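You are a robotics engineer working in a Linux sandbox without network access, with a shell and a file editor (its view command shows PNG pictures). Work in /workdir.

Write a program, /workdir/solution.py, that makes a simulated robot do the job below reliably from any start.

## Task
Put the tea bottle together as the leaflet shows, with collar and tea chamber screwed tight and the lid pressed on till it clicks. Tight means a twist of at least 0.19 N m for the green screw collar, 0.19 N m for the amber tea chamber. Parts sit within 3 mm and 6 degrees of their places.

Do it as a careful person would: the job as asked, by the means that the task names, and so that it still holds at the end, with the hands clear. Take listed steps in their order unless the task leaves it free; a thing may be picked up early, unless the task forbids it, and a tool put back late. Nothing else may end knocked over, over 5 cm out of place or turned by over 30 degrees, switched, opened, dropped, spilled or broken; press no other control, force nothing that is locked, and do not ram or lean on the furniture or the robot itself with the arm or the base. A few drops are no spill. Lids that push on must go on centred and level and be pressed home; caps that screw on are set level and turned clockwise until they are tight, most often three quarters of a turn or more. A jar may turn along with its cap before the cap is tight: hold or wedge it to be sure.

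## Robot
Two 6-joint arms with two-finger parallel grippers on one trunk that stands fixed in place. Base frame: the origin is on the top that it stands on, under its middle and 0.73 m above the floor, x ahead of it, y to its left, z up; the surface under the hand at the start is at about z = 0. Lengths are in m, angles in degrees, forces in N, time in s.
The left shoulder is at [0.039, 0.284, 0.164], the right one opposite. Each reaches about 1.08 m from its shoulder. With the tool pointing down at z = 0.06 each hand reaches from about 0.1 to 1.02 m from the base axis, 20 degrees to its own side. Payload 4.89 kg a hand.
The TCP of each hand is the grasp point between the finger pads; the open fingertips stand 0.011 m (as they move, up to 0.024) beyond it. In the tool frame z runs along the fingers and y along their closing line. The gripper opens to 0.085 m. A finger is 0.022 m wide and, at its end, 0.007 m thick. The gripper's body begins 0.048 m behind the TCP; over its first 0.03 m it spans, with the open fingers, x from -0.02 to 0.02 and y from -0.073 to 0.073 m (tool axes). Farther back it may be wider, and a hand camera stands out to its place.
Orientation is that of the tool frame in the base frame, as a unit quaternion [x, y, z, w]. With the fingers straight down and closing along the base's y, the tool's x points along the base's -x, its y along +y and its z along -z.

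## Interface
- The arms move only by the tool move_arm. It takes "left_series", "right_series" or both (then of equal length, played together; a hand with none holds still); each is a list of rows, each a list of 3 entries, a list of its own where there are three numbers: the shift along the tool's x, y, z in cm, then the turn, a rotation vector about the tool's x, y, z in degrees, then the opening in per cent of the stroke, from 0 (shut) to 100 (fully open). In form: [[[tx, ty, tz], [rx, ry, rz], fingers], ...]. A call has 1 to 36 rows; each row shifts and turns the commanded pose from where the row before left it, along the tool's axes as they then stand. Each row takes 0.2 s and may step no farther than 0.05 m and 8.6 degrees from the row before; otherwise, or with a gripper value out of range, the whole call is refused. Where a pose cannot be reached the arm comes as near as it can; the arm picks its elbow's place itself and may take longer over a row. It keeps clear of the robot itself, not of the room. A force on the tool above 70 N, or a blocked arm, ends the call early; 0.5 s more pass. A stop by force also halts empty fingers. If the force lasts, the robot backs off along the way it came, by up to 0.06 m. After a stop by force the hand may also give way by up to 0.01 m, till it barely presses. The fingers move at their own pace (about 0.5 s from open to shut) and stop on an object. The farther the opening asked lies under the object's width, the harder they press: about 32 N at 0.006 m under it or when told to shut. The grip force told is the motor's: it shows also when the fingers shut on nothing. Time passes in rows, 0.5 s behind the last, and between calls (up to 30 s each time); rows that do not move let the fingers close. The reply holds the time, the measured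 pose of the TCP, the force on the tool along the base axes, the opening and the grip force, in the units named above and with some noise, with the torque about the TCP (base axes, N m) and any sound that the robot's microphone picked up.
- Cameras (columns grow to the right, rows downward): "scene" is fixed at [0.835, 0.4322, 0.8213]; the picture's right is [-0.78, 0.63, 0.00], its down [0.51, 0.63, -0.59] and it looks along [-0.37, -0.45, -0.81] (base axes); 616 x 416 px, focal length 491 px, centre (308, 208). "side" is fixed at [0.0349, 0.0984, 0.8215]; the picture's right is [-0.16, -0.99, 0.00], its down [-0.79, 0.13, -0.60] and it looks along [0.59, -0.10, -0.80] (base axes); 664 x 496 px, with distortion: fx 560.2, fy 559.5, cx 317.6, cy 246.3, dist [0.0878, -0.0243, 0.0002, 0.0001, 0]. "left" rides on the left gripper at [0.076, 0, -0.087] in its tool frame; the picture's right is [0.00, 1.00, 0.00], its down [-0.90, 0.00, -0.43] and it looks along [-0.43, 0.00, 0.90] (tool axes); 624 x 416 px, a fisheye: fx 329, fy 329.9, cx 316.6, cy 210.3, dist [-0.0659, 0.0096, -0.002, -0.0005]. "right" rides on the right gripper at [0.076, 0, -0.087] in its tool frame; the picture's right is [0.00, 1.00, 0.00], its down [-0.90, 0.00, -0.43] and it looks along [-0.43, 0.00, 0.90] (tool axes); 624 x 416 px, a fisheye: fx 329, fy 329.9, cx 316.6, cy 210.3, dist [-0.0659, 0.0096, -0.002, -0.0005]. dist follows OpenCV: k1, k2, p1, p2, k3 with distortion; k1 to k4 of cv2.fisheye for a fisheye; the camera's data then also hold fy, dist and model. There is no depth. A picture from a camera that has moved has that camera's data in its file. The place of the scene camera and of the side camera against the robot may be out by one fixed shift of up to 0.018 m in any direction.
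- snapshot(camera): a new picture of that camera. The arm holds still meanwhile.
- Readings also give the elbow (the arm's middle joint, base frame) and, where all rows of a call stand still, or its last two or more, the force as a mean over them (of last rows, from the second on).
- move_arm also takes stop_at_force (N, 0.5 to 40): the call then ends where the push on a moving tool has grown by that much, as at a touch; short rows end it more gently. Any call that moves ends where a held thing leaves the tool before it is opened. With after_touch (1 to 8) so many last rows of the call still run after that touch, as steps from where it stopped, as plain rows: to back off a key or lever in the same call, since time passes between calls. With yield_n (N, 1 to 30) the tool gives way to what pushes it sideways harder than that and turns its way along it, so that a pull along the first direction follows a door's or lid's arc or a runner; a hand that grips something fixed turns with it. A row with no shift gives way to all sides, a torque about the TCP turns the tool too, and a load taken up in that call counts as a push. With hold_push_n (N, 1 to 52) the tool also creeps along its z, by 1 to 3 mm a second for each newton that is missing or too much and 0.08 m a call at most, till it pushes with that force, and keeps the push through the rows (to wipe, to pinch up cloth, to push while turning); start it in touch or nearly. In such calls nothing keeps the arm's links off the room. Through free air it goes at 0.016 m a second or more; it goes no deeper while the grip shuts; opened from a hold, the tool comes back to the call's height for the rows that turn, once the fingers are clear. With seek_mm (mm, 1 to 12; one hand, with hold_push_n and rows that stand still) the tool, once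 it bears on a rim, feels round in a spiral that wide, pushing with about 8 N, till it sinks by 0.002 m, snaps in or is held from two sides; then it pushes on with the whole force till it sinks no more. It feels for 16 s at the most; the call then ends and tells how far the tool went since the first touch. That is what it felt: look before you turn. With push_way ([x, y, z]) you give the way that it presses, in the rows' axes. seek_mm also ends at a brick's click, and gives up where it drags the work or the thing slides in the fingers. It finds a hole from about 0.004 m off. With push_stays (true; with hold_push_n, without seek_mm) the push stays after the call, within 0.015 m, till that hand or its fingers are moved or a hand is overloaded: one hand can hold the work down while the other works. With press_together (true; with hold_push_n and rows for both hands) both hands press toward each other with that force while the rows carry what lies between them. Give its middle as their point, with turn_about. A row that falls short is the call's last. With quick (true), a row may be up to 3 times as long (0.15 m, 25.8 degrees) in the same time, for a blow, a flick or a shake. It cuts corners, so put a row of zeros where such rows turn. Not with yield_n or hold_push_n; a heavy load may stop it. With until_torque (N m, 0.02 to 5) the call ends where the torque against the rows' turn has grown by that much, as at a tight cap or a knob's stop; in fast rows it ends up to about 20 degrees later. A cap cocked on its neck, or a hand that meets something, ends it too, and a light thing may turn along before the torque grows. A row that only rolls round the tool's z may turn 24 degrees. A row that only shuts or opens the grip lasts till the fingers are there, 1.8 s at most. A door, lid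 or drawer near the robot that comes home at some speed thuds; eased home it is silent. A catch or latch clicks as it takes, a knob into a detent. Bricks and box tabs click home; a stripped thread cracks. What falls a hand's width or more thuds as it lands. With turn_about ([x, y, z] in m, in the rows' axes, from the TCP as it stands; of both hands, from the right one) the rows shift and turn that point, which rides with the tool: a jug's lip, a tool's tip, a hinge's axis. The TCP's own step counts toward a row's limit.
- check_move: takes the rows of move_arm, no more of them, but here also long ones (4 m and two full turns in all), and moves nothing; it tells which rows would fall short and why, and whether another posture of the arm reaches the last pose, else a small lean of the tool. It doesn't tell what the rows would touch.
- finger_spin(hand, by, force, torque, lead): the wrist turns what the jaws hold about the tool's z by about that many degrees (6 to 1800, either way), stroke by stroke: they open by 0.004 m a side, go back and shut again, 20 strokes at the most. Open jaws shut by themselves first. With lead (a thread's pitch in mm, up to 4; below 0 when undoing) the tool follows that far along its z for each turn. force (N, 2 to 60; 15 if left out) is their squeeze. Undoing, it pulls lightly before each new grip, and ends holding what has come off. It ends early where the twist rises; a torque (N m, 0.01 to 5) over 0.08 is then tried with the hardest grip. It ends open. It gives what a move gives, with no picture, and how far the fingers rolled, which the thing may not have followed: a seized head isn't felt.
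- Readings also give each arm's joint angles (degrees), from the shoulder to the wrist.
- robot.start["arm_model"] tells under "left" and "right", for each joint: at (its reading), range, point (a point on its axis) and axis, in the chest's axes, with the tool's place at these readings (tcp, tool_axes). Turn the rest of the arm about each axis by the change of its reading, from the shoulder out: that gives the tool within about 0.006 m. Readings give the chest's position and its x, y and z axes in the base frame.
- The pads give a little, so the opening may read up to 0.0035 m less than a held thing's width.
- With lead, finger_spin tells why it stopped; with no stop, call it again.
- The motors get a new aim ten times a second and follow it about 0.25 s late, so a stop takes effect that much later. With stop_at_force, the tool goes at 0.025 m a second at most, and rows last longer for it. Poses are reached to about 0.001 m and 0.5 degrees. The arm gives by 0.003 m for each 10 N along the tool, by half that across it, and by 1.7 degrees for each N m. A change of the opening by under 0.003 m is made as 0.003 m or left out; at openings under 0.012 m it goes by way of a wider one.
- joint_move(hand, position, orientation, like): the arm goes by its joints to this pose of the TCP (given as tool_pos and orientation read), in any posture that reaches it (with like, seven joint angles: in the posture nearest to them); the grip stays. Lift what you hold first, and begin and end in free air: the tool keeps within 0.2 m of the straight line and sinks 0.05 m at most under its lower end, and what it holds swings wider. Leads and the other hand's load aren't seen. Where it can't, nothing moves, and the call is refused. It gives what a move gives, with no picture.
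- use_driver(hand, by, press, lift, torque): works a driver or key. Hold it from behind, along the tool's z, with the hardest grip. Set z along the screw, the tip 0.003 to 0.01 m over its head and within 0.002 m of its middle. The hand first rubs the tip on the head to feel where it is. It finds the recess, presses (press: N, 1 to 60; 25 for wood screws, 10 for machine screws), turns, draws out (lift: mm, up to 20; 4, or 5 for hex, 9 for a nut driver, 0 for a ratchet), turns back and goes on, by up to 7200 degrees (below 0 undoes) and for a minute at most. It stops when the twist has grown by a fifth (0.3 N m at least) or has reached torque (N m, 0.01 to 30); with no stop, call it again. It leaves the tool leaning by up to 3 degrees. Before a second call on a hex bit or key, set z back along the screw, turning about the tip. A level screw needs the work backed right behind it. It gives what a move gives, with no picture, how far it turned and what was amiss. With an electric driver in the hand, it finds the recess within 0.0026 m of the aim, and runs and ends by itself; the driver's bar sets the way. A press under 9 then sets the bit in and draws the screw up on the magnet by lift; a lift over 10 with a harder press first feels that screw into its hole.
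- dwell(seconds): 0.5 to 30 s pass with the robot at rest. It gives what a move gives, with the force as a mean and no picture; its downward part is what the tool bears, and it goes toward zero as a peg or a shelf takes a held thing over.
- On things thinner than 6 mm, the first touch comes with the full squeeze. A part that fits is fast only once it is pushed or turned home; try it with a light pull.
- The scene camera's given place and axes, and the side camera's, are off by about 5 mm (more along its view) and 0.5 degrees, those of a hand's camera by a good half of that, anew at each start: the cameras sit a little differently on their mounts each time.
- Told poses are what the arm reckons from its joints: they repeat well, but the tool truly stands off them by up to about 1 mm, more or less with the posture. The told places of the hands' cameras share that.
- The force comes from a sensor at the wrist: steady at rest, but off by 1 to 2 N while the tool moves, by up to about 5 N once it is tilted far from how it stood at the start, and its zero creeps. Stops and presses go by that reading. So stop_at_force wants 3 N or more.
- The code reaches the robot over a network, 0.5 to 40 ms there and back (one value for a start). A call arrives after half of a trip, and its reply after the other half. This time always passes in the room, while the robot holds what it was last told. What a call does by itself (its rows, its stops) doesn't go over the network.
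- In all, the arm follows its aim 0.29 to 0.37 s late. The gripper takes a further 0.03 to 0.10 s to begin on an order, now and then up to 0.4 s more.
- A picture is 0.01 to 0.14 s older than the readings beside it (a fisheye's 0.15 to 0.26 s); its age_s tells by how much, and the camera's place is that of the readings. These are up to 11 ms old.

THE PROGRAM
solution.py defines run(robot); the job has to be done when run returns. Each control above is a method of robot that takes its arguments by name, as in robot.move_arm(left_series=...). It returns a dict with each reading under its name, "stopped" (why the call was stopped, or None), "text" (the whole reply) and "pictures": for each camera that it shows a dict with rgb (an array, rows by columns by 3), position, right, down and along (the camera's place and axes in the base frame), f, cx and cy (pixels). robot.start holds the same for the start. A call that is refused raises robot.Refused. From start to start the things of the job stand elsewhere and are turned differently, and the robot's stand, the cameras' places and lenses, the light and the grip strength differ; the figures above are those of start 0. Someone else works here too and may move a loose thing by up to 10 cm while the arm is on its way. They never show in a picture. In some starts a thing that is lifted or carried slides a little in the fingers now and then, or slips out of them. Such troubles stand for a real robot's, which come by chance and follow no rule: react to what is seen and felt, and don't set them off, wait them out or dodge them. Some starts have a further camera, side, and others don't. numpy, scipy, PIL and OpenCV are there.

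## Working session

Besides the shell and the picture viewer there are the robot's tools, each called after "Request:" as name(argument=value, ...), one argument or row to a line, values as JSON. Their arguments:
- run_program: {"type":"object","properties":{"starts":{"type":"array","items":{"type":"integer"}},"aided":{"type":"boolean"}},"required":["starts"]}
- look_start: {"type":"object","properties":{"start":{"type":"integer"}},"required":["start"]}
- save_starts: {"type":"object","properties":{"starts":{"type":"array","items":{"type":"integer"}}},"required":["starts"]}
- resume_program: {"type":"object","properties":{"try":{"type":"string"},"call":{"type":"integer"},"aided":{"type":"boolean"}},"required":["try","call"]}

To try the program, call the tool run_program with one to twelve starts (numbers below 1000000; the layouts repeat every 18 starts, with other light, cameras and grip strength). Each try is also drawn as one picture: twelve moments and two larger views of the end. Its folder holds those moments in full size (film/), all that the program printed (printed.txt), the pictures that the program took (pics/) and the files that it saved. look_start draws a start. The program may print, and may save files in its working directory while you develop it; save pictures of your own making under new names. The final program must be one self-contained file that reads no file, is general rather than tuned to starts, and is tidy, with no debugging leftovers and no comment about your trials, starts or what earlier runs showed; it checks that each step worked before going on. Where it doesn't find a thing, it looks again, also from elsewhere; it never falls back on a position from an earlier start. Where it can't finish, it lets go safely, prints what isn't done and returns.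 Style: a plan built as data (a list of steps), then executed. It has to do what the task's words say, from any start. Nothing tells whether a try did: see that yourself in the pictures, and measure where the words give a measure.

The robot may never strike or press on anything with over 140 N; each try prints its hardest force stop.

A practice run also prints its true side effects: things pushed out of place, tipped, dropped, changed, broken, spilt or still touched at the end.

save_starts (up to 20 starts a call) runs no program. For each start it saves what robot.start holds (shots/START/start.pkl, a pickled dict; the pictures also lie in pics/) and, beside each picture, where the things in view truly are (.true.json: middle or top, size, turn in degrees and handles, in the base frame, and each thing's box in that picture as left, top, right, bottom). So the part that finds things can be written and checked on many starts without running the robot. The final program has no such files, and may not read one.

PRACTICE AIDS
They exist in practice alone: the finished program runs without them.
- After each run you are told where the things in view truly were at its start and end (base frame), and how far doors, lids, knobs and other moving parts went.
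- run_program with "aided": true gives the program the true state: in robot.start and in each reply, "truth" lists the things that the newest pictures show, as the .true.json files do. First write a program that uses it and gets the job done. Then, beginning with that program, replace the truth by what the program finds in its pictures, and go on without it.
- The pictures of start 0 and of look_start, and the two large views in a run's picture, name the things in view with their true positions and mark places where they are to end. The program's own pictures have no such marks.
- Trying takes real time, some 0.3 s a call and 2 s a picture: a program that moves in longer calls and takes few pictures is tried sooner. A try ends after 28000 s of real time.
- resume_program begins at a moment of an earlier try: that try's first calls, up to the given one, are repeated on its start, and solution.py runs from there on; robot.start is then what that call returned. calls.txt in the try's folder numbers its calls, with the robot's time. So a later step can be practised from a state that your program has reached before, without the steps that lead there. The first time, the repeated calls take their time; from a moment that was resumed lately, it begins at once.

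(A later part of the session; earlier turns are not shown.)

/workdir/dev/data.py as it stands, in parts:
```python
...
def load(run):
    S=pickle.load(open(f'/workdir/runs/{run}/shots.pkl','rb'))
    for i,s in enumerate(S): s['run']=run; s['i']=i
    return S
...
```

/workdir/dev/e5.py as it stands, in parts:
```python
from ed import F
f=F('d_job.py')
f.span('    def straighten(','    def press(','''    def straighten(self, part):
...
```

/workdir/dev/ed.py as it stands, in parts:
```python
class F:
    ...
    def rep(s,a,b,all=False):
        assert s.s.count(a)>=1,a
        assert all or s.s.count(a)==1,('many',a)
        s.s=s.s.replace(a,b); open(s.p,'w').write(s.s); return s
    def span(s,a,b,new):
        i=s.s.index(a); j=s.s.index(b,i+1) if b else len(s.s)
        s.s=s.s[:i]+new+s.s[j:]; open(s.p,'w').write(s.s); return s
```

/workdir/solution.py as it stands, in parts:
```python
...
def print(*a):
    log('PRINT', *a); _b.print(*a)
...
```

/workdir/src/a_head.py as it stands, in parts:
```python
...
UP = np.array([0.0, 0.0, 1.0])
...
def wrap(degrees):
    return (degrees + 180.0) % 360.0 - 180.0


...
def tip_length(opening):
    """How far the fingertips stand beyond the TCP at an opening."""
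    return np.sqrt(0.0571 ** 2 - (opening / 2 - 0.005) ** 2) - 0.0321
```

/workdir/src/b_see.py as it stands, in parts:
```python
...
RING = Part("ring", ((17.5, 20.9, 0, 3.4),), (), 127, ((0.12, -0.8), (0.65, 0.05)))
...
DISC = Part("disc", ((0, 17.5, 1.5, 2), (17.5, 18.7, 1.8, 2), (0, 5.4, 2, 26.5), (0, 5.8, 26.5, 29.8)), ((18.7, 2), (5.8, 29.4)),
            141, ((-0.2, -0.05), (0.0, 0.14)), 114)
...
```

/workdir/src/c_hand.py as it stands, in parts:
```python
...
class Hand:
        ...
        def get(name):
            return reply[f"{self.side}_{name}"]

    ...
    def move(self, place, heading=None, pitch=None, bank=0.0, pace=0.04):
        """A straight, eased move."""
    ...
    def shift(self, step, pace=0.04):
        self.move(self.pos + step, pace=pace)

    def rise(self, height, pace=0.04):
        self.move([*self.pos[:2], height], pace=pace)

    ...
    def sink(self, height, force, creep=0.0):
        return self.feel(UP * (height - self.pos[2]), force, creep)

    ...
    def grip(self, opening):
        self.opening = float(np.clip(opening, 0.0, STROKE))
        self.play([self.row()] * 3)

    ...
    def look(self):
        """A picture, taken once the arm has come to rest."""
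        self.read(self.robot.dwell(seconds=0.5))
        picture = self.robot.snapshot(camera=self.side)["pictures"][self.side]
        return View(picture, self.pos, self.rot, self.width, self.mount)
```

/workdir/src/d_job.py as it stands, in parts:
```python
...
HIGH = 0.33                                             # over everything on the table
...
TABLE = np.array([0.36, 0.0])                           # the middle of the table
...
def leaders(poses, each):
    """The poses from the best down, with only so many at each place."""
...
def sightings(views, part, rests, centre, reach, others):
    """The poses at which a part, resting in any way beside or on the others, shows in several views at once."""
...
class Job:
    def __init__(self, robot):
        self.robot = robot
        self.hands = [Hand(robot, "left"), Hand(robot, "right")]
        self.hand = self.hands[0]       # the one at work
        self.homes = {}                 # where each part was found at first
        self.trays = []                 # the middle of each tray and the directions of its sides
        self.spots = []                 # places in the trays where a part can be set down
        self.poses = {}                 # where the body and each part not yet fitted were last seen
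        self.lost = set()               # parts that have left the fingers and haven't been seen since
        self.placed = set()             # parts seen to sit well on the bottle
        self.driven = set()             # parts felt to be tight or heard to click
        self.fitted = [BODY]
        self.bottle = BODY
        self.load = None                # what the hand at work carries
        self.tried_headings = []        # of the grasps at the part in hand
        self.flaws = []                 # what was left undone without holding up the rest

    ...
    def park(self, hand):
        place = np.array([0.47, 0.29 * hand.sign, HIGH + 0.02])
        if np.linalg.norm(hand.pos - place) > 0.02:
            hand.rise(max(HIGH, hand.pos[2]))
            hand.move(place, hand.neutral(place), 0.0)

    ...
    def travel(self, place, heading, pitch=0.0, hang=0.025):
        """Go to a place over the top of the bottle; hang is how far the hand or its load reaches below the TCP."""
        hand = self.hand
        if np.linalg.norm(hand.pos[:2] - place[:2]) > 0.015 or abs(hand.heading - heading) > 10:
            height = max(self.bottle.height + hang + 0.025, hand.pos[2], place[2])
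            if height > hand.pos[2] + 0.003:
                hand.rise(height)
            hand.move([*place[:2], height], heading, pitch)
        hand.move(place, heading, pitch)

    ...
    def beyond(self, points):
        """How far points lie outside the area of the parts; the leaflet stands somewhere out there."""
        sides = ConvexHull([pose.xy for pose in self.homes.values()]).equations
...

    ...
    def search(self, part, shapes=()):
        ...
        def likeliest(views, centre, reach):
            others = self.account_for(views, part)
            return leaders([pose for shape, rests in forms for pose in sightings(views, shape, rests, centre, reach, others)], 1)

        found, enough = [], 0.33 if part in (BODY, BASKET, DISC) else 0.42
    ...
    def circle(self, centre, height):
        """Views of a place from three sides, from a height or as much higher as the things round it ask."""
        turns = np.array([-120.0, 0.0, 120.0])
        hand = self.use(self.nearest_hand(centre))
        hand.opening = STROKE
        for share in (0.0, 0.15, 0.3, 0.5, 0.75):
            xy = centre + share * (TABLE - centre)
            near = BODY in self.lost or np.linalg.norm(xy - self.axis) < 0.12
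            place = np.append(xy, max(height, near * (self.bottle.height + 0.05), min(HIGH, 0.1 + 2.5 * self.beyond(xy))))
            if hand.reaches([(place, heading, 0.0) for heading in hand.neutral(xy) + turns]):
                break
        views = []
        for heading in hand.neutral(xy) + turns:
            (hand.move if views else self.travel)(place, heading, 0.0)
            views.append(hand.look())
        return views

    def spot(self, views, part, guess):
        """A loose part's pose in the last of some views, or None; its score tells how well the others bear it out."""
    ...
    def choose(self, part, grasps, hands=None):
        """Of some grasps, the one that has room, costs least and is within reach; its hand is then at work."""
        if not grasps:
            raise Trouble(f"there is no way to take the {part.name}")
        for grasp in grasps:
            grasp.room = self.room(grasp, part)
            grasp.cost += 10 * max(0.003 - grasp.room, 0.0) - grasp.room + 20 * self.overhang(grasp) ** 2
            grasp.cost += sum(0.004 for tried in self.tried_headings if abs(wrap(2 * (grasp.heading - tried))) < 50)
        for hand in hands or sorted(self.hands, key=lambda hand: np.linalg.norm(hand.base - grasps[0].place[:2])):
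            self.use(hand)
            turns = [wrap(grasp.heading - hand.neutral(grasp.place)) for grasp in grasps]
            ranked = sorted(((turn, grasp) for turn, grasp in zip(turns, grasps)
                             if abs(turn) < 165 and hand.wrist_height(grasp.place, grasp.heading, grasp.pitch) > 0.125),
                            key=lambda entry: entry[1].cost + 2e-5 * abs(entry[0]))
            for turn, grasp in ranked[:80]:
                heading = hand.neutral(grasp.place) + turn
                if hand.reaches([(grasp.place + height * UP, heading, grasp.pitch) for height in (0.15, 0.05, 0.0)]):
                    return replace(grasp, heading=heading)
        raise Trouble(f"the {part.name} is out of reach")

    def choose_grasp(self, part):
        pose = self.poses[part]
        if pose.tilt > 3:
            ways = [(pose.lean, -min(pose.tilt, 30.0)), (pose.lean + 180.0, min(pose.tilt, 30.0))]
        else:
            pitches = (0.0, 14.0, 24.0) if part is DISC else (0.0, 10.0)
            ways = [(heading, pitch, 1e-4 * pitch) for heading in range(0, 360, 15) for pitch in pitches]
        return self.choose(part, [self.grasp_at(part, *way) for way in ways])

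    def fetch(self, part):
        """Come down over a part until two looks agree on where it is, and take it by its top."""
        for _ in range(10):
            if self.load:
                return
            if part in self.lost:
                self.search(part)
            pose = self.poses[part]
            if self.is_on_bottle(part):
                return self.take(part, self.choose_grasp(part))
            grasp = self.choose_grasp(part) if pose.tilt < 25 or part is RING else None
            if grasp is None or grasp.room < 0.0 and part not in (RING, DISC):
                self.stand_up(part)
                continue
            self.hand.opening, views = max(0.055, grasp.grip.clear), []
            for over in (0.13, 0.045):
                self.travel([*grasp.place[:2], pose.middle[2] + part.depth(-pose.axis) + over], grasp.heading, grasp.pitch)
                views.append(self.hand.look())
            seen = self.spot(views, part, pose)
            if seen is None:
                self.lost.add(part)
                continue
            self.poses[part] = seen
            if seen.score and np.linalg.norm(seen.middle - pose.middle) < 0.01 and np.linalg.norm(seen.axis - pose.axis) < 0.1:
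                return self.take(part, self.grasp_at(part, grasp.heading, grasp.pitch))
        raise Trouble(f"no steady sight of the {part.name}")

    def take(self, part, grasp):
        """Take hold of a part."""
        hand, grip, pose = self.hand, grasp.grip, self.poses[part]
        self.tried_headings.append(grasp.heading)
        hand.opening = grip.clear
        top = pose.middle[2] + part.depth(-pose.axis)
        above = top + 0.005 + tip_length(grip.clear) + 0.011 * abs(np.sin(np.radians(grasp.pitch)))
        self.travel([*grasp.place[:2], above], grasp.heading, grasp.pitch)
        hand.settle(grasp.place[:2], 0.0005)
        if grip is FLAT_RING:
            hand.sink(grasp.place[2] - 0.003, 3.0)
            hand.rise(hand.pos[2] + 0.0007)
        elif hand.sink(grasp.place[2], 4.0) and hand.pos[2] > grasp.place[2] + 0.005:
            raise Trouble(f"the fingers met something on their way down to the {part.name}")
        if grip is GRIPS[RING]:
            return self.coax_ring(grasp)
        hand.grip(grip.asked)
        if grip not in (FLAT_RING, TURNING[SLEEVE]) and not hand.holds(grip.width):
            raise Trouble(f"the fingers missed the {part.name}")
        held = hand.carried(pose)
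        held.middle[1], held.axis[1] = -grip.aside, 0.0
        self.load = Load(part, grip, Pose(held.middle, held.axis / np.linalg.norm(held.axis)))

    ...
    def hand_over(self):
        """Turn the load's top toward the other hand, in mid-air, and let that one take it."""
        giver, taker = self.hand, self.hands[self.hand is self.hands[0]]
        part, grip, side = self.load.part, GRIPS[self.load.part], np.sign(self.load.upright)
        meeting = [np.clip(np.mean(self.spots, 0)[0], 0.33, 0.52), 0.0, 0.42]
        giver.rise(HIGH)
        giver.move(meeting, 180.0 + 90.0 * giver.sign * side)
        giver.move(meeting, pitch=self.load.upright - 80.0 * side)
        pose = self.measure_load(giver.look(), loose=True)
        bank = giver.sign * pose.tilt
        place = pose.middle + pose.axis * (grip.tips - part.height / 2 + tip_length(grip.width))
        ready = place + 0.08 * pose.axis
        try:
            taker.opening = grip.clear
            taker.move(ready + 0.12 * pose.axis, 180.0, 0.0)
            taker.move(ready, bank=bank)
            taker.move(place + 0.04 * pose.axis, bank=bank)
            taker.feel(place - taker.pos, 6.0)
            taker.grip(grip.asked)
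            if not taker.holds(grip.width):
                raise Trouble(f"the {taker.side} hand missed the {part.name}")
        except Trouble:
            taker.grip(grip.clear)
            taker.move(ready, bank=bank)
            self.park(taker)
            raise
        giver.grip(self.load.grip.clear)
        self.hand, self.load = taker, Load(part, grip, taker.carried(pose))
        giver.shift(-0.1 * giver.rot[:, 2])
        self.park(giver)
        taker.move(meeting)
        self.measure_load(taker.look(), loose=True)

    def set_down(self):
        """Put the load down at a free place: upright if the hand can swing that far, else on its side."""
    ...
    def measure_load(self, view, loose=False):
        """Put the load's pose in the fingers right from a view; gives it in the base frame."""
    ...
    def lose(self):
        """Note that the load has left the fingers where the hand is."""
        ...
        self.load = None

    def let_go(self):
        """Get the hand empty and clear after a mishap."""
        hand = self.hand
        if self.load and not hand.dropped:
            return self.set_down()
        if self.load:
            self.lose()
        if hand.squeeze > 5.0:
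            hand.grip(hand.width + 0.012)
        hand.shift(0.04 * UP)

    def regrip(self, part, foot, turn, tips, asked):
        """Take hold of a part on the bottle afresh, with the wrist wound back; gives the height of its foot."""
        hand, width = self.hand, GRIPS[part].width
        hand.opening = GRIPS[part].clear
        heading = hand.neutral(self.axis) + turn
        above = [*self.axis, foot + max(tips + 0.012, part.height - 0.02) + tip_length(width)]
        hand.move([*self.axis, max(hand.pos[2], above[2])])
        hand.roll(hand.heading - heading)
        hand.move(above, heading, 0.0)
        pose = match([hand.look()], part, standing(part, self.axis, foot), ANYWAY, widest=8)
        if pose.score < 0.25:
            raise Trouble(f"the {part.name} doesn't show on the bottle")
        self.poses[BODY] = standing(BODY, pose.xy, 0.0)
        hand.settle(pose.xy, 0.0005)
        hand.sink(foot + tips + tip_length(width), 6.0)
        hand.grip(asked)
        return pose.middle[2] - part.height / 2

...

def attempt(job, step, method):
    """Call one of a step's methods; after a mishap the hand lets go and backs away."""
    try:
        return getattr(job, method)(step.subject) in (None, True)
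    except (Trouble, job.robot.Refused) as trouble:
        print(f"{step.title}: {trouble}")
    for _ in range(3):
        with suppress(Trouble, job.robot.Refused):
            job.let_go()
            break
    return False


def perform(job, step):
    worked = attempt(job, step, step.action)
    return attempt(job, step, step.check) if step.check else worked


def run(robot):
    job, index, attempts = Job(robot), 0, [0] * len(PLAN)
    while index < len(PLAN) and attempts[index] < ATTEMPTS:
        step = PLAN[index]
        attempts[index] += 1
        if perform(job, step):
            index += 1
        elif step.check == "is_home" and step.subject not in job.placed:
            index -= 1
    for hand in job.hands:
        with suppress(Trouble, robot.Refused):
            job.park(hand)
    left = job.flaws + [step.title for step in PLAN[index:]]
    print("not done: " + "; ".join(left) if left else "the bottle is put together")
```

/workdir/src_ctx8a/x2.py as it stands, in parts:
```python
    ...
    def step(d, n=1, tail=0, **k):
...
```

```bash
cd /workdir; for d in runs/042*; do echo $d; grep -h 'RESULT\|PRINT\|Error\|^-- hand_over\|~ leaflet\|~ body\|~ grey\|~ cream' $d/log.txt | cut -c1-200; done
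```

```text
runs/042_start400
RESULT dropped lid [0.396,0.167,0.015] 0
RESULT dropped lid [0.407,0.112,0.07] 17
PRINT mend lid: the fingers missed the lid
     ~ leaflet [0.175,-0.099,0.133] tilt 0 yaw 96.0
PRINT mend lid: the fingers met something on their way down to the lid
PRINT mend lid: the fingers met something on their way down to the lid
PRINT FAILED mend lid
     ~ leaflet [0.175,-0.098,0.133] tilt 0 yaw 96.0
     ~ leaflet [0.176,-0.098,0.133] tilt 0 yaw 96.0
     ~ leaflet [0.219,-0.09,0.133] tilt 0 yaw 104.0
PRINT drop_test chamber: the chamber is nowhere to be seen
PRINT FAILED drop_test chamber
PRINT mend chamber: the right hand was stopped on its way
PRINT mend chamber: the right hand was stopped on its way
PRINT mend chamber: the right hand was stopped on its way
PRINT FAILED mend chamber
PRINT drop_test collar: the right hand doesn't reach
PRINT FAILED drop_test collar
PRINT mend collar: the right hand doesn't reach
     ~ leaflet [0.222,-0.09,0.133] tilt 0 yaw 105.0
RESULT retaken collar [0.493,0.114,0.028] 0
RESULT dropped basket [0.492,-0.237,0.025] 86
     ~ grey [0.472,-0.25,0.011] tilt 0 yaw 91.0
     ~ grey [0.472,-0.25,0.012] tilt 0 yaw 91.0
-- hand_over 
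RESULT retaken basket [0.445,0.0,0.373] 1
RESULT dropped disc [0.432,0.136,0.018] 115
PRINT mend disc: the chamber is nowhere to be seen
PRINT mend disc: the right hand was stopped on its way
PRINT mend disc: the right hand was stopped on its way
PRINT FAILED mend disc
runs/042_start402
RESULT dropped lid [0.476,0.238,0.015] 0
RESULT dropped lid [0.42,0.286,0.016] 17
PRINT mend lid: the left hand was stopped on its way
PRINT mend lid: the left hand was stopped on its way
     ~ leaflet [0.227,0.101,0.133] tilt 0 yaw 74.0
PRINT mend lid: the left hand was stopped on its way
PRINT FAILED mend lid
RESULT dropped chamber [0.368,0.136,0.025] 90
-- hand_over 
RESULT retaken chamber [0.508,0.0,0.399] 1
RESULT dropped collar [0.581,0.032,0.021] 180
-- hand_over 
PRINT mend collar: the left hand doesn't reach
RESULT retaken collar [0.555,0.119,0.413] 22
PRINT mend collar: the right hand doesn't reach
RESULT retaken collar [0.553,0.12,0.415] 19
PRINT mend collar: the right hand doesn't reach
PRINT FAILED mend collar
RESULT dropped basket [0.504,-0.2,0.025] 86
     ~ leaflet [0.218,0.104,0.133] tilt 0 yaw 76.0
     ~ leaflet [0.217,0.104,0.133] tilt 0 yaw 76.0
     ~ leaflet [0.208,0.108,0.133] tilt 0 yaw 78.0
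     ~ leaflet [0.205,0.109,0.133] tilt 0 yaw 78.0
PRINT mend basket: the fingers met something on their way down to the basket
     ~ leaflet [0.197,0.112,0.133] tilt 0 yaw 80.0
     ~ leaflet [0.192,0.112,0.133] tilt 0 yaw 81.0
PRINT mend basket: the fingers met something on their way down to the basket
     ~ leaflet [0.179,0.113,0.133] tilt 0 yaw 84.0
     ~ leaflet [0.175,0.113,0.133] tilt 0 yaw 84.0
PRINT mend basket: the fingers met something on their way down to the basket
PRINT FAILED mend basket
     ~ leaflet [0.183,0.116,0.133] tilt 0 yaw 82.0
RESULT dropped disc [0.598,0.174,0.022] 0
RESULT dropped disc [0.59,0.174,0.022] 0
RESULT dropped disc [0.537,0.155,0.018] 115
     ~ leaflet [0.185,0.116,0.133] tilt 0 yaw 82.0
     ~ leaflet [0.191,0.117,0.133] tilt 0 yaw 81.0
-- hand_over 
RESULT retaken disc [0.508,0.0,0.394] 1
PRINT mend disc: the right hand doesn't reach
RESULT retaken disc [0.542,0.13,0.44] 2
PRINT mend disc: the right hand doesn't reach
RESULT retaken disc [0.542,0.135,0.44] 3
PRINT mend disc: the right hand doesn't reach
PRINT FAILED mend disc
runs/042_start403
PRINT calibrate the left camera: the left camera's views of the body don't agree
RESULT dropped lid [0.24,-0.218,0.015] 0
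RESULT dropped lid [0.182,-0.134,0.02] 168
-- hand_over 
PRINT mend lid: a part slipped out of the fingers
RESULT retaken lid [0.337,-0.087,0.008] 0
RESULT dropped chamber [0.392,0.214,0.026] 90
-- hand_over 
RESULT retaken chamber [0.33,0.0,0.398] 1
RESULT dropped collar [0.155,-0.109,0.175] 20
-- hand_over 
RESULT retaken collar [0.331,0.0,0.411] 1
RESULT dropped basket [0.284,0.015,0.019] 85
-- hand_over 
RESULT retaken basket [0.329,0.0,0.37] 1
RESULT dropped disc [0.08,-0.192,0.023] 40
PRINT mend disc: the fingers met something on their way down to the disc
PRINT mend disc: the fingers met something on their way down to the disc
PRINT mend disc: the fingers met something on their way down to the disc
PRINT FAILED mend disc
runs/042_start405
RESULT dropped lid [0.215,-0.145,0.07] 17
PRINT mend lid: the lid is nowhere to be seen
PRINT mend lid: the lid is nowhere to be seen
PRINT mend lid: the lid is nowhere to be seen
PRINT FAILED mend lid
PRINT drop_test chamber: the chamber is nowhere to be seen
PRINT FAILED drop_test chamber
PRINT mend chamber: the chamber is nowhere to be seen
PRINT mend chamber: the chamber is nowhere to be seen
PRINT mend chamber: the chamber is nowhere to be seen
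PRINT FAILED mend chamber
RESULT dropped collar [0.111,-0.162,0.028] 0
RESULT dropped collar [-0.031,-0.104,0.021] 0
RESULT dropped collar [0.126,-0.14,0.031] 9
RESULT retaken collar [0.127,-0.14,0.031] 9
RESULT dropped basket [0.322,0.11,0.018] 86
-- hand_over 
PRINT mend basket: the basket doesn't show in the fingers
PRINT mend basket: a part slipped out of the fingers
-- hand_over 
RESULT retaken basket [0.33,0.003,0.374] 6
RESULT dropped disc [0.159,-0.179,0.022] 0
RESULT dropped disc [0.137,-0.217,0.022] 0
RESULT dropped disc [0.138,-0.23,0.022] 0
RESULT dropped disc [0.145,-0.222,0.018] 115
     ~ leaflet [0.517,-0.087,0.133] tilt 0 yaw -68.0
     ~ leaflet [0.518,-0.087,0.133] tilt 0 yaw -68.0
     ~ leaflet [0.521,-0.086,0.133] tilt 0 yaw -68.0
PRINT mend disc: the fingers met something on their way down to the disc
     ~ leaflet [0.532,-0.077,0.133] tilt 0 yaw -64.0
     ~ leaflet [0.535,-0.076,0.133] tilt 0 yaw -64.0
PRINT mend disc: the fingers met something on their way down to the disc
     ~ leaflet [0.603,-0.047,0.133] tilt 0 yaw -52.0
     ~ leaflet [0.605,-0.045,0.133] tilt 0 yaw -52.0
PRINT mend disc: the fingers met something on their way down to the disc
PRINT FAILED mend disc
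```

```bash
cd /workdir; awk '/RESULT dropped disc \[0.145/{p=1} p{print}' runs/042_start405/log.txt | grep -v 'snap' | cut -c1-150 | head -50
```

```text
RESULT dropped disc [0.145,-0.222,0.018] 115
-- fetch disc
-- search disc
#1764 t3771 R n1 | 141.5 -189.7 250.4 h300 l30.5 F[-2.5,0.6,0.9] T-0.09 c85.0 w85.3 g0.1 
#1765 t3778 R n29 | 135.1 -177.2 250.0 h101 l0.2 F[-0.8,0.3,0.9] T0.05 c85.0 w85.3 g0.0 
#1766 t3778 R n1 | 135.1 -177.2 250.0 h101 l0.3 F[-0.9,0.1,0.9] T0.04 c85.0 w85.3 g0.1 
#1769 t3784 R n19 | 135.7 -176.2 250.0 h221 l0.5 F[-1.2,-0.5,1.2] T0.04 c85.0 w85.3 g0.0 
#1772 t3789 R n18 | 135.0 -176.8 249.6 h341 l0.1 F[-1.6,0.6,0.5] T0.05 c85.0 w85.3 g0.1 
#1777 t3803 R n31 | 74.1 -38.7 250.1 h127 l0.1 F[-1.7,-0.4,1.4] T0.04 c85.0 w85.3 g0.1 
#1778 t3804 R n1 | 74.8 -37.4 232.9 h128 l0.1 F[-1.5,0.2,1.6] T0.06 c85.0 w85.3 g0.0 
#1781 t3809 R n18 | 74.8 -37.6 232.7 h247 l0.5 F[-1.0,-0.1,1.7] T0.05 c85.0 w85.3 g0.1 
#1784 t3815 R n19 | 74.6 -37.0 232.2 h7 l0.3 F[-1.4,0.4,1.3] T0.04 c85.0 w85.3 g0.1 
#1788 t3827 R n36 | 140.5 -206.1 232.4 h113 l0.3 F[-1.7,-0.3,0.8] T0.05 c85.0 w85.3 g0.1 
#1789 t3828 R n4 | 147.0 -222.7 232.4 h88 l0.3 F[-1.6,0.5,1.4] T0.05 c85.0 w85.3 g0.1 
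#1790 t3830 R n5 | 146.4 -222.7 149.8 h88 l0.3 F[-1.8,-0.1,1.5] T0.07 c85.0 w85.3 g0.0 
#1793 t3835 R n18 | 146.2 -222.4 149.5 h208 l0.2 F[-1.4,-0.2,1.5] T0.07 c85.0 w85.3 g0.1 
#1796 t3841 R n19 | 146.5 -222.2 149.4 h329 l0.3 F[-1.5,0.1,1.6] T0.04 c85.0 w85.3 g0.1 
#1799 t3846 L n1 | 470.2 289.6 350.3 h181 l0.4 F[0.0,-0.3,0.4] T-0.08 c85.0 w85.3 g0.1 
#1800 t3848 R n7 | 146.1 -222.4 330.5 h329 l0.3 F[-1.3,0.7,0.8] T0.03 c85.0 w85.3 g0.1 
#1801 t3849 R n1 | 146.1 -222.4 330.3 h329 l0.3 F[-1.2,0.3,0.8] T0.03 c85.0 w85.3 g0.1 
#1802 t3854 R n22 | 469.9 -290.6 350.5 h179 l0.2 F[-1.6,-0.1,0.9] T0.03 c85.0 w85.3 g0.1 
#1803 t3857 L n15 | 290.4 140.0 330.1 h90 l0.3 F[0.7,0.9,0.3] T-0.08 c85.0 w85.3 g0.2 
#1806 t3860 L n5 | 410.0 140.0 330.3 h90 l0.2 F[0.3,0.4,0.6] T-0.07 c85.0 w85.3 g0.0 
#1809 t3862 L n1 | 409.9 140.1 330.3 h90 l0.3 F[-0.1,0.3,0.9] T-0.08 c85.0 w85.3 g0.1 
#1810 t3866 L n15 | 469.3 289.3 349.1 h181 l0.3 F[0.2,0.5,0.5] T-0.07 c85.0 w85.3 g0.0 
#1811 t3870 R n15 | 290.1 -139.6 329.6 h270 l0.3 F[-1.5,-0.3,1.3] T0.05 c85.0 w85.3 g0.2 
#1814 t3872 R n5 | 410.3 -140.9 329.8 h270 l0.3 F[-2.1,0.1,1.1] T0.06 c85.0 w85.3 g0.2 
#1818 t3894 R n30 | 646.0 -265.9 329.9 h62 l0.3 F[-1.7,0.0,1.4] T0.04 c85.0 w85.3 g0.1 
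#1819 t3895 R n1 | 645.6 -267.0 330.1 h62 l0.3 F[-1.9,0.4,1.4] T0.04 c85.0 w85.3 g0.0 
#1822 t3900 R n19 | 645.7 -266.6 329.9 h182 l0.1 F[-1.7,0.6,1.1] T0.05 c85.0 w85.3 g0.0 
#1825 t3906 R n19 | 645.6 -266.7 330.0 h302 l0.3 F[-1.3,0.6,0.9] T0.05 c85.0 w85.3 g0.1 
#1829 t3917 R n35 | 730.9 -264.9 330.1 h62 l0.1 F[-2.1,0.4,1.1] T0.06 c85.0 w85.3 g0.0 
#1830 t3918 R n1 | 730.6 -263.5 329.8 h62 l0.2 F[-1.9,0.1,1.3] T0.05 c85.0 w85.3 g0.1 
#1833 t3924 R n19 | 730.7 -263.5 329.7 h182 l0.1 F[-2.1,0.2,1.3] T0.04 c85.0 w85.3 g0.0 
#1836 t3929 R n18 | 731.1 -263.7 329.9 h302 l0.2 F[-2.0,0.5,1.2] T0.05 c85.0 w85.3 g0.0 
#1840 t3939 R n31 | 147.6 -226.6 329.6 h88 l0.5 F[-1.7,0.1,1.6] T0.05 c85.0 w85.3 g0.0 
#1841 t3941 R n7 | 146.5 -222.4 150.2 h88 l0.2 F[-1.6,0.5,1.5] T0.05 c85.0 w85.3 g0.1 
#1844 t3947 R n19 | 148.3 -223.2 149.8 h207 l0.1 F[-1.3,0.8,1.4] T0.04 c85.0 w85.3 g0.0 
#1847 t3952 R n19 | 148.2 -222.9 150.0 h328 l0.1 F[-1.7,0.5,0.5] T0.03 c85.0 w85.3 g0.0 
#1850 t3957 L n1 | 469.3 289.2 349.1 h181 l0.3 F[-0.1,0.5,0.6] T-0.06 c85.0 w85.3 g0.0 
#1851 t3959 R n7 | 148.1 -223.4 329.9 h328 l0.1 F[-1.5,0.2,1.0] T0.03 c85.0 w85.3 g0.1 
#1852 t3960 R n1 | 148.1 -223.3 329.7 h328 l0.1 F[-1.6,0.8,1.0] T0.03 c85.0 w85.3 g0.0 
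#1853 t3965 R n22 | 470.6 -290.8 350.3 h179 l0.5 F[-2.4,0.8,0.8] T0.04 c85.0 w85.3 g0.0 
#1854 t3969 L n15 | 200.1 221.0 330.2 h90 l0.5 F[0.0,0.7,0.3] T-0.07 c85.0 w85.3 g0.1 
#1857 t3973 L n10 | 519.6 220.2 328.4 h90 l0.1 F[-0.7,1.0,0.3] T-0.07 c85.0 w85.3 g0.1 
#1860 t3975 L n1 | 519.4 220.5 330.0 h90 l0.0 F[-0.6,1.1,0.4] T-0.08 c85.0 w85.3 g0.1 
#1861 t3978 L n15 | 470.3 289.8 349.4 h181 l0.4 F[0.0,0.2,0.2] T-0.09 c85.0 w85.3 g0.0 
#1862 t3982 R n15 | 199.7 -220.2 327.7 h270 l0.3 F[-1.7,0.5,1.3] T0.04 c85.0 w85.3 g0.0 
#1865 t3986 R n11 | 520.4 -218.6 330.5 h270 l0.1 F[-2.0,0.2,1.0] T0.04 c85.0 w85.3 g0.0 
#1869 t4005 R n26 | 394.6 -32.2 329.8 h94 l0.4 F[-1.5,-0.2,1.0] T0.04 c85.0 w85.3 g0.0 
```

```bash
cd /workdir; grep -B5 -h "stopped on its way\|doesn't reach" runs/042_start402/log.txt | cut -c1-330 | head -48
```

```text
     > choose lid left h321 p17 room 15.0 at [416. 290.  33.]
#144 t252 L n6 | 416.6 289.3 246.0 h320 l16.7 F[-0.9,0.7,-0.6] T0.02 c66.0 w66.3 g0.1 
#145 t254 L n5 | 416.1 289.9 161.0 h321 l16.7 F[-1.1,0.7,0.1] T0.05 c66.0 w66.3 g0.0 
#147 snap left [30] search lid
#148 t256 L n5 | 416.4 289.5 95.6 h320 l16.7 F[-0.9,0.5,-0.1] T0.03 c66.0 w66.3 g0.1 the left forearm leant on something,up to 68 N hardest press of base,trunk or arm so far: 56 N stops so far: 1 r5: the arm was blocked (forearm on something outside)
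PRINT mend lid: the left hand was stopped on its way
--
-- fetch lid
     > choose lid left h321 p17 room 15.0 at [416. 290.  33.]
#151 t258 L n1 | 415.9 289.6 161.2 h321 l17.2 F[-1.0,0.6,-0.1] T0.02 c66.0 w66.3 g0.1 hardest press of base,trunk or arm so far: 56 N stops so far: 1
#153 snap left [31] fetch lid
#154 t262 L n5 | 416.3 289.6 107.7 h320 l16.9 F[-0.6,0.5,-0.3] T0.02 c66.0 w66.3 g0.2 the left forearm leant on something,up to 50 N hardest press of base,trunk or arm so far: 56 N stops so far: 2 r5: the arm was blocked (forearm on something outside)
PRINT mend lid: the left hand was stopped on its way
--
     > choose lid left h321 p17 room 15.0 at [416. 290.  33.]
#157 t263 L n1 | 415.8 289.5 161.3 h320 l16.9 F[-0.5,0.5,-0.5] T0.01 c66.0 w66.3 g0.0 hardest press of base,trunk or arm so far: 56 N stops so far: 2
#159 snap left [32] fetch lid
#160 t266 L n5 | 415.9 290.2 94.6 h321 l16.4 F[-0.9,0.6,-0.5] T0.03 c66.0 w66.3 g0.1 the left forearm leant on something,up to 61 N hardest press of base,trunk or arm so far: 56 N stops so far: 3 r5: the arm was blocked (forearm on something outside)
     ~ leaflet [0.227,0.101,0.133] tilt 0 yaw 74.0
PRINT mend lid: the left hand was stopped on its way
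--
#330 t578 R n1 | 507.2 -68.5 429.8 h179 l78.6 F[-1.7,0.1,-1.6] T-0.24 c64.0 w64.5 g0.1 hardest press of base,trunk or arm so far: 56 N stops so far: 3
#331 t581 R n9 saf=6.0| 507.7 -28.3 422.2 h180 l78.7 F[-1.7,-0.1,-1.8] T-0.23 c64.0 w64.5 g0.1 hardest press of base,trunk or arm so far: 56 N stops so far: 3
#332 t583 R n3 | 507.7 -28.5 422.6 h180 l78.8 F[-1.9,0.3,-1.6] T-0.03 c43.0 w52.5 g39.3 hardest press of base,trunk or arm so far: 56 N stops so far: 3
#333 t585 L n3 | 507.1 -0.1 420.0 h90 l88.7 F[-3.6,0.0,-0.7] T0.54 c66.0 w66.0 g0.0 hardest press of base,trunk or arm so far: 56 N stops so far: 3
#334 t586 L n5 | 506.6 39.3 420.5 h90 l89.4 F[-4.0,-0.7,-0.4] T0.59 c66.0 w66.0 g0.1 left hand out of reach,approached as far as the arm can: row 3 (row 3: the arm can't take that pose from this posture; short by 0.023 m and 0.0 degrees) hardest press of base,trunk or arm so far: 56 N stops so far: 3
PRINT mend collar: the left hand doesn't reach
--
     ~ collar [0.555,0.119,0.413] tilt 22 yaw 151.0
-- fetch collar
RESULT retaken collar [0.555,0.119,0.413] 22
#343 t599 R n5 | 556.4 117.3 423.8 h206 l18.6 F[-0.3,0.0,-1.0] T0.00 c43.0 w52.5 g38.9 right hand out of reach,approached as far as the arm can: row 2 (row 2: joint 3 at its end (1 is at the shoulder); short by 0.015 m and 5.0 degrees) hardest press of base,trunk or arm so far: 56 N stops so far: 3
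     ~ collar [0.554,0.118,0.417] tilt 20 yaw 147.0
PRINT mend collar: the right hand doesn't reach
--
     ~ collar [0.553,0.12,0.415] tilt 19 yaw 146.0
-- fetch collar
RESULT retaken collar [0.553,0.12,0.415] 19
#350 t604 R n4 | 555.3 118.8 423.4 h204 l17.1 F[-0.5,-0.1,-0.9] T-0.01 c43.0 w52.5 g39.6 right hand out of reach,approached as far as the arm can: row 1 (row 1: joint 3 at its end (1 is at the shoulder); short by 0.005 m and 2.0 degrees) hardest press of base,trunk or arm so far: 56 N stops so far: 3
     ~ collar [0.553,0.119,0.417] tilt 19 yaw 145.0
PRINT mend collar: the right hand doesn't reach
--
     > measure_load  disc [508.    0.4 441.8] tilt 1.1 sc 0.59 ERR [ 0.   0.4 -2.2] ttilt 1
-- set_down 
     > choose disc right h225 p-1 room 15.0 at [572. 236.  48.]
#688 t1225 R n9 | 539.4 122.9 468.1 h203 l1.1 F[1.0,0.1,-0.2] T0.03 c0.0 w11.7 g39.7 right hand out of reach,approached as far as the arm can: row 5 (row 5: joint 3 at its end (1 is at the shoulder); short by 0.012 m and 2.0 degrees) hardest press of base,trunk or arm so far: 56 N stops so far: 3
     ~ disc [0.54,0.123,0.442] tilt 2 yaw 16.0
PRINT mend disc: the right hand doesn't reach
```

```bash
cd /workdir; for r in 405 402 400; do echo == $r; grep -v snap runs/042_start$r/log.txt | grep -B3 '~ leaflet' | sed 's/hardest.*//' | cut -c1-130 | grep -v '^--$' | tail -n 22; done; grep -h '> search disc\|> choose disc\|TOUCH' runs/042_start405/log.txt | tail -9 | cut -c1-140
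```

```text
== 405
#1903 t4070 R n1 | 146.0 -222.4 175.0 h328 l0.1 F[-1.5,1.2,0.7] T0.04 c52.0 w52.5 g0.1 
#1904 t4073 R n11 | 454.1 -186.7 174.4 h303 l54.8 F[0.2,1.4,0.9] T-0.16 c52.0 w52.5 g0.0 
#1905 t4074 R n5 | 451.8 -187.6 83.9 h304 l55.2 F[-2.1,1.7,5.7] T-0.18 c52.0 w52.5 g0.0 
     ~ leaflet [0.517,-0.087,0.133] tilt 0 yaw -68.0
#1906 t4076 R n3 | 453.1 -187.9 84.4 h304 l55.1 F[-1.6,0.7,4.3] T-0.16 c52.0 w52.0 g0.1 
     ~ leaflet [0.518,-0.087,0.133] tilt 0 yaw -68.0
#1907 t4077 R n3 | 453.4 -187.8 84.4 h304 l55.1 F[-0.8,0.4,4.0] T-0.17 c52.0 w52.0 g0.0 
#1908 t4078 R n10 saf=4.0| 453.3 -187.2 81.7 h304 l55.1 F[0.2,1.0,1.2] T-0.16 c52.0 w52.5 g0.1 r3: TOUCH
     ~ leaflet [0.521,-0.086,0.133] tilt 0 yaw -68.0
-- take disc
#1957 t4180 R n13 | 521.7 -284.8 329.7 h230 l10.3 F[-1.3,1.1,1.2] T0.01 c52.0 w52.5 g0.0 
#1958 t4183 R n9 | 522.4 -284.3 63.0 h230 l10.1 F[-2.8,0.2,3.2] T-0.03 c52.0 w52.5 g0.2 
     ~ leaflet [0.532,-0.077,0.133] tilt 0 yaw -64.0
#1959 t4184 R n6 saf=4.0| 522.3 -285.0 60.7 h230 l10.1 F[-1.2,1.5,1.1] T-0.01 c52.0 w52.5 g0.0 r3: TOUCH
     ~ leaflet [0.535,-0.076,0.133] tilt 0 yaw -64.0
-- take disc
#1997 t4260 R n10 | 567.7 -172.2 329.5 h302 l55.0 F[0.4,1.4,1.6] T-0.16 c52.0 w52.5 g0.0 
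#1998 t4263 R n9 | 568.1 -172.5 88.4 h302 l54.8 F[-1.2,0.6,4.2] T-0.06 c52.0 w52.0 g0.1 
     ~ leaflet [0.603,-0.047,0.133] tilt 0 yaw -52.0
#1999 t4264 R n10 saf=4.0| 567.9 -172.3 86.9 h302 l54.8 F[0.5,1.7,1.2] T-0.21 c52.0 w52.5 g0.0 r2: TOUCH
     ~ leaflet [0.605,-0.045,0.133] tilt 0 yaw -52.0
== 402
#498 t896 L n27 | 298.5 255.5 329.7 h90 l4.8 F[0.0,-0.4,-0.2] T0.00 c50.0 w49.9 g0.0 
#499 t898 L n8 | 299.2 255.2 117.3 h90 l5.0 F[2.1,-0.6,3.4] T0.04 c50.0 w49.9 g0.0 
     ~ leaflet [0.197,0.112,0.133] tilt 0 yaw 80.0
#500 t899 L n10 saf=4.0| 299.4 254.6 105.2 h90 l4.9 F[0.8,0.6,0.3] T0.00 c50.0 w49.9 g0.0 
     ~ leaflet [0.192,0.112,0.133] tilt 0 yaw 81.0
-- take basket
#526 t948 L n6 | 280.7 268.9 330.1 h266 l5.1 F[-0.3,0.1,0.0] T0.01 c50.0 w49.9 g0.2 
#527 t950 L n8 | 281.1 269.7 105.3 h266 l5.0 F[0.8,0.2,2.0] T0.01 c50.0 w49.9 g0.0 
     ~ leaflet [0.179,0.113,0.133] tilt 0 yaw 84.0
#528 t952 L n3 | 281.0 268.5 105.4 h266 l5.1 F[-0.5,0.3,0.8] T0.02 c50.0 w49.9 g0.0 
#529 t953 L n10 saf=4.0| 281.0 268.3 98.8 h266 l5.1 F[-0.5,0.0,0.1] T0.00 c50.0 w49.9 g0.2 
     ~ leaflet [0.175,0.113,0.133] tilt 0 yaw 84.0
     ~ disc [0.568,0.225,0.223] tilt 0 yaw 90.0
#545 t975 L n8 | 568.4 225.7 170.9 h120 l41.8 F[-2.3,0.8,0.0] T0.19 c0.0 w11.7 g39.9 
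     ~ disc [0.578,0.209,0.151] tilt 42 yaw 82.0
     ~ leaflet [0.183,0.116,0.133] tilt 0 yaw 82.0
#659 t1180 L n1 | 537.7 156.7 175.0 h285 l0.3 F[-0.2,-0.7,-0.8] T-0.01 c52.0 w52.0 g0.0 
#660 t1182 L n10 | 544.9 178.3 175.7 h251 l39.9 F[-2.4,-1.2,-0.1] T0.17 c52.0 w52.0 g0.0 
#661 t1184 L n5 | 544.9 178.3 72.9 h251 l39.9 F[-2.9,-1.0,0.6] T0.20 c52.0 w52.0 g0.1 the left upper arm leant on something,up to 
     ~ leaflet [0.185,0.116,0.133] tilt 0 yaw 82.0
#662 t1186 L n8 saf=4.0| 545.1 178.3 36.9 h251 l39.9 F[-2.6,-1.0,0.4] T0.22 c52.0 w52.0 g0.1 the left upper arm leant on something
     ~ leaflet [0.191,0.117,0.133] tilt 0 yaw 81.0
== 400
#328 t664 L n3 | 230.4 68.1 104.5 h186 l50.0 F[-2.0,1.2,0.5] T0.23 c68.0 w68.5 g0.2 
#329 t665 L n3 | 231.0 67.3 104.2 h186 l50.0 F[-1.8,0.3,0.4] T0.13 c68.0 w68.5 g0.0 
#330 t666 L n10 saf=4.0| 230.9 67.1 86.8 h186 l50.0 F[-2.2,0.6,-0.2] T0.17 c68.0 w68.5 g0.1 r6: TOUCH
     ~ leaflet [0.175,-0.099,0.133] tilt 0 yaw 96.0
#511 t1083 L n7 | 401.3 105.1 329.8 h274 l0.1 F[0.0,0.9,1.0] T-0.01 c85.0 w85.1 g0.0 
#512 t1087 L n15 | 469.4 290.5 351.0 h181 l0.3 F[-0.9,0.6,1.4] T0.01 c85.0 w85.1 g0.0 
#514 t1092 R n20 | 415.8 -355.4 350.7 h48 l0.5 F[1.2,0.4,0.8] T0.01 c85.0 w85.1 g0.1 
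     ~ leaflet [0.175,-0.098,0.133] tilt 0 yaw 96.0
#515 t1094 R n6 | 416.3 -354.3 211.5 h49 l0.5 F[1.1,0.8,0.5] T0.02 c85.0 w85.1 g0.1 
     ~ leaflet [0.176,-0.098,0.133] tilt 0 yaw 96.0
#562 t1204 R n19 | 746.7 -83.9 331.0 h316 l0.2 F[1.1,0.6,0.1] T0.02 c85.0 w85.1 g0.1 
#565 t1210 R n1 | 746.6 -83.9 331.1 h316 l0.2 F[0.9,0.7,0.1] T0.01 c85.0 w85.1 g0.1 
#566 t1214 R n21 | 470.2 -290.1 350.6 h180 l0.2 F[1.2,0.7,0.3] T0.01 c85.0 w85.1 g0.1 
     ~ leaflet [0.219,-0.09,0.133] tilt 0 yaw 104.0
-- fetch collar
#628 t1340 R n1 | 739.2 -24.9 411.1 h86 l3.6 F[0.9,0.5,0.4] T-0.03 c85.0 w85.1 g0.1 the right upper arm leant on something,up to 6
#629 t1344 R n15 | 470.2 -290.2 347.4 h179 l0.5 F[0.8,0.9,0.3] T-0.01 c85.0 w85.1 g0.2 the right upper arm leant on something,up t
     ~ leaflet [0.222,-0.09,0.133] tilt 0 yaw 105.0
     > search disc [ 468.1 -210.1   28.3] tilt 97.1 sc 0.33 ERR [323.1  11.9  10.3] ttilt 115
     > choose disc right h303 p55 room 15.0 at [ 453. -187.   39.]
#1908 t4078 R n10 saf=4.0| 453.3 -187.2 81.7 h304 l55.1 F[0.2,1.0,1.2] T-0.16 c52.0 w52.5 g0.1 r3: TOUCH
     > search disc [ 516.1 -292.    11.9] tilt 111.7 sc 0.34 ERR [371.1 -70.   -6.1] ttilt 115
     > choose disc right h230 p-10 room 15.0 at [ 523. -284.   33.]
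#1959 t4184 R n6 saf=4.0| 522.3 -285.0 60.7 h230 l10.1 F[-1.2,1.5,1.1] T-0.01 c52.0 w52.5 g0.0 r3: TOUCH
     > search disc [ 582.9 -195.5   33.2] tilt 93.1 sc 0.35 ERR [437.9  26.5  15.2] ttilt 115
     > choose disc right h302 p55 room 15.0 at [ 569. -172.   43.]
#1999 t4264 R n10 saf=4.0| 567.9 -172.3 86.9 h302 l54.8 F[0.5,1.7,1.2] T-0.21 c52.0 w52.5 g0.0 r2: TOUCH
```

```bash
cd /workdir/dev; python3 - <<'E'
from ed import F
f=F('d_job.py')
# search: finds far outside the parts' area count less
f.rep('''            return leaders([pose for shape, rests in forms for pose in sightings(views, shape, rests, centre, reach, others)], 1)
''','''            poses = [pose for shape, rests in forms for pose in sightings(views, shape, rests, centre, reach, others)]
            for pose in poses:      # out there, the leaflet's drawings look much like the parts
                pose.score -= 1.5 * np.clip(self.beyond(pose.xy) - 0.07, 0.0, 0.1)
            return leaders(poses, 1)
''')
f.rep('''            xy = centre + share * (TABLE - centre)
''','''            xy = centre + max(share, 1 - 0.3 / np.linalg.norm(TABLE - centre)) * (TABLE - centre)
''')
f.rep("height = max(self.bottle.height + hang + 0.025, hand.pos[2], place[2])","height = max(self.bottle.height + hang + 0.025, min(hand.pos[2], HIGH), place[2])")
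f.span("        meeting = [np.clip(","        try:\n            taker.opening",'''        meeting = np.array([np.clip(np.mean(self.spots, 0)[0], 0.33, 0.44), 0.0, 0.45])
        toward = 180.0 + 110.0 * giver.sign         # askew, to keep both wrists out of line with their shoulders
        giver.rise(HIGH)
        giver.move(meeting, toward if side > 0 else toward - 180.0 * giver.sign)
        giver.move(meeting, pitch=self.load.upright - 75.0 * side)
        pose = self.measure_load(giver.look(), loose=True)
        bank = giver.sign * pose.tilt
        place = pose.middle + pose.axis * (grip.tips - part.height / 2 + tip_length(grip.width))
        ready = place + 0.08 * pose.axis
''')
f.rep("taker.move(ready + 0.12 * pose.axis, 180.0, 0.0)","taker.move(ready + 0.12 * pose.axis - 0.04 * UP, toward - 90.0 * giver.sign, 0.0)")
f.rep("giver.shift(-0.1 * giver.rot[:, 2])","giver.shift(-0.08 * giver.rot[:, 2])")
f.rep("taker.move(meeting)","taker.move([*meeting[:2], HIGH + 0.03])")
f.rep('''            grasp = self.choose_grasp(part) if pose.tilt < 25 or part is RING else None
''','''            grasp = self.choose_grasp(part) if pose.tilt < {RING: 91, DISC: 60}.get(part, 25) else None
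''')
f.rep('''            ways = [(pose.lean, -min(pose.tilt, 30.0)), (pose.lean + 180.0, min(pose.tilt, 30.0))]
''','''            ways = [(pose.lean + 90.0 * (1 + side), side * share * min(pose.tilt, 30.0), 0.01 * (1 - share))
                    for side, share in product((-1, 1), (1.0, 0.5))]
''')
# failed grasps are remembered when chosen
f.rep('''            grasp.cost += sum(0.004 for tried in self.tried_headings if abs(wrap(2 * (grasp.heading - tried))) < 50)
''','''            for tried in self.tried:
                grasp.cost += 0.004 * (abs(wrap(2 * (grasp.heading - tried.heading))) < 50)
                grasp.cost += 0.008 * (abs(wrap(grasp.heading - tried.heading)) < 25 and abs(grasp.pitch - tried.pitch) < 5)
''')
f.rep('''        self.tried_headings.append(grasp.heading)
''','''        self.tried.append(grasp)
''')
f.rep("self.tried_headings = []        # of the grasps at the part in hand","self.tried = []                 # the grasps tried on the part that is next")
f.rep('''            self.hand.opening, views = max(0.055, grasp.grip.clear), []
''','''            self.hand.opening, views = max(0.055, grasp.grip.clear), []
            self.tried.append(grasp)
''')
f.rep('''            seen = self.spot(views, part, pose)
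''','''            self.tried.pop()
            seen = self.spot(views, part, pose)
''')
f.rep("self.tried_headings","self.tried",all=True)
f.rep('''        if self.load and not hand.dropped:
            return self.set_down()
        if self.load:
            self.lose()
''','''        if self.load and not hand.dropped:
            return self.set_down()
        if self.load:
            self.lose()
''')
f.span('''def attempt(job''','''def perform''','''def attempt(job, step, method):
    """Call one of a step's methods; after a mishap the hand lets go and backs away."""
    try:
        return getattr(job, method)(step.subject) in (None, True)
    except Exception as trouble:
        print(f"{step.title}: {trouble}")
    for way_out in (job.let_go, job.let_go, job.put_down_here, job.let_go):
        with suppress(Exception):
            way_out()
            break
    return False


''')
f.rep('''    def regrip(self''','''    def put_down_here(self):
        """The last resort for a load that can't be brought to a free place."""
        hand = self.hand
        if self.load and not hand.dropped:
            hand.sink(0.02, 4.0)
            hand.grip(self.load.grip.clear)
            self.lose()
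        self.let_go()

    def regrip(self''')
f.rep('''        with suppress(Trouble, robot.Refused):
            job.park(hand)''','''        with suppress(Trouble, robot.Refused):
            job.park(hand)''')
E
cd ..; cat > fin.sh <<'E'
cd /workdir; cat src/a_head.py src/b_see.py src/c_hand.py src/d_job.py > solution.py; python3 -c "import solution"; wc -l solution.py
E
sh fin.sh; head -5 solution.py; grep -n "tried" solution.py | cut -c1-120
```

```text
1540 solution.py
from contextlib import suppress
from dataclasses import dataclass, field, replace
from functools import cache
from itertools import cycle, product

739:        self.tried = []                 # the grasps tried on the part that is next
1008:            for tried in self.tried:
1009:                grasp.cost += 0.004 * (abs(wrap(2 * (grasp.heading - tried.heading))) < 50)
1010:                grasp.cost += 0.008 * (abs(wrap(grasp.heading - tried.heading)) < 25 and abs(grasp.pitch - tried.pi
1048:            self.tried.append(grasp)
1052:            self.tried.pop()
1065:        self.tried.append(grasp)
1308:            good = aside < 0.003 and abs(over) < 0.0045 and tilt < (2.6 if len(self.tried) < 4 else 10.0)
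1312:            self.tried = []
```

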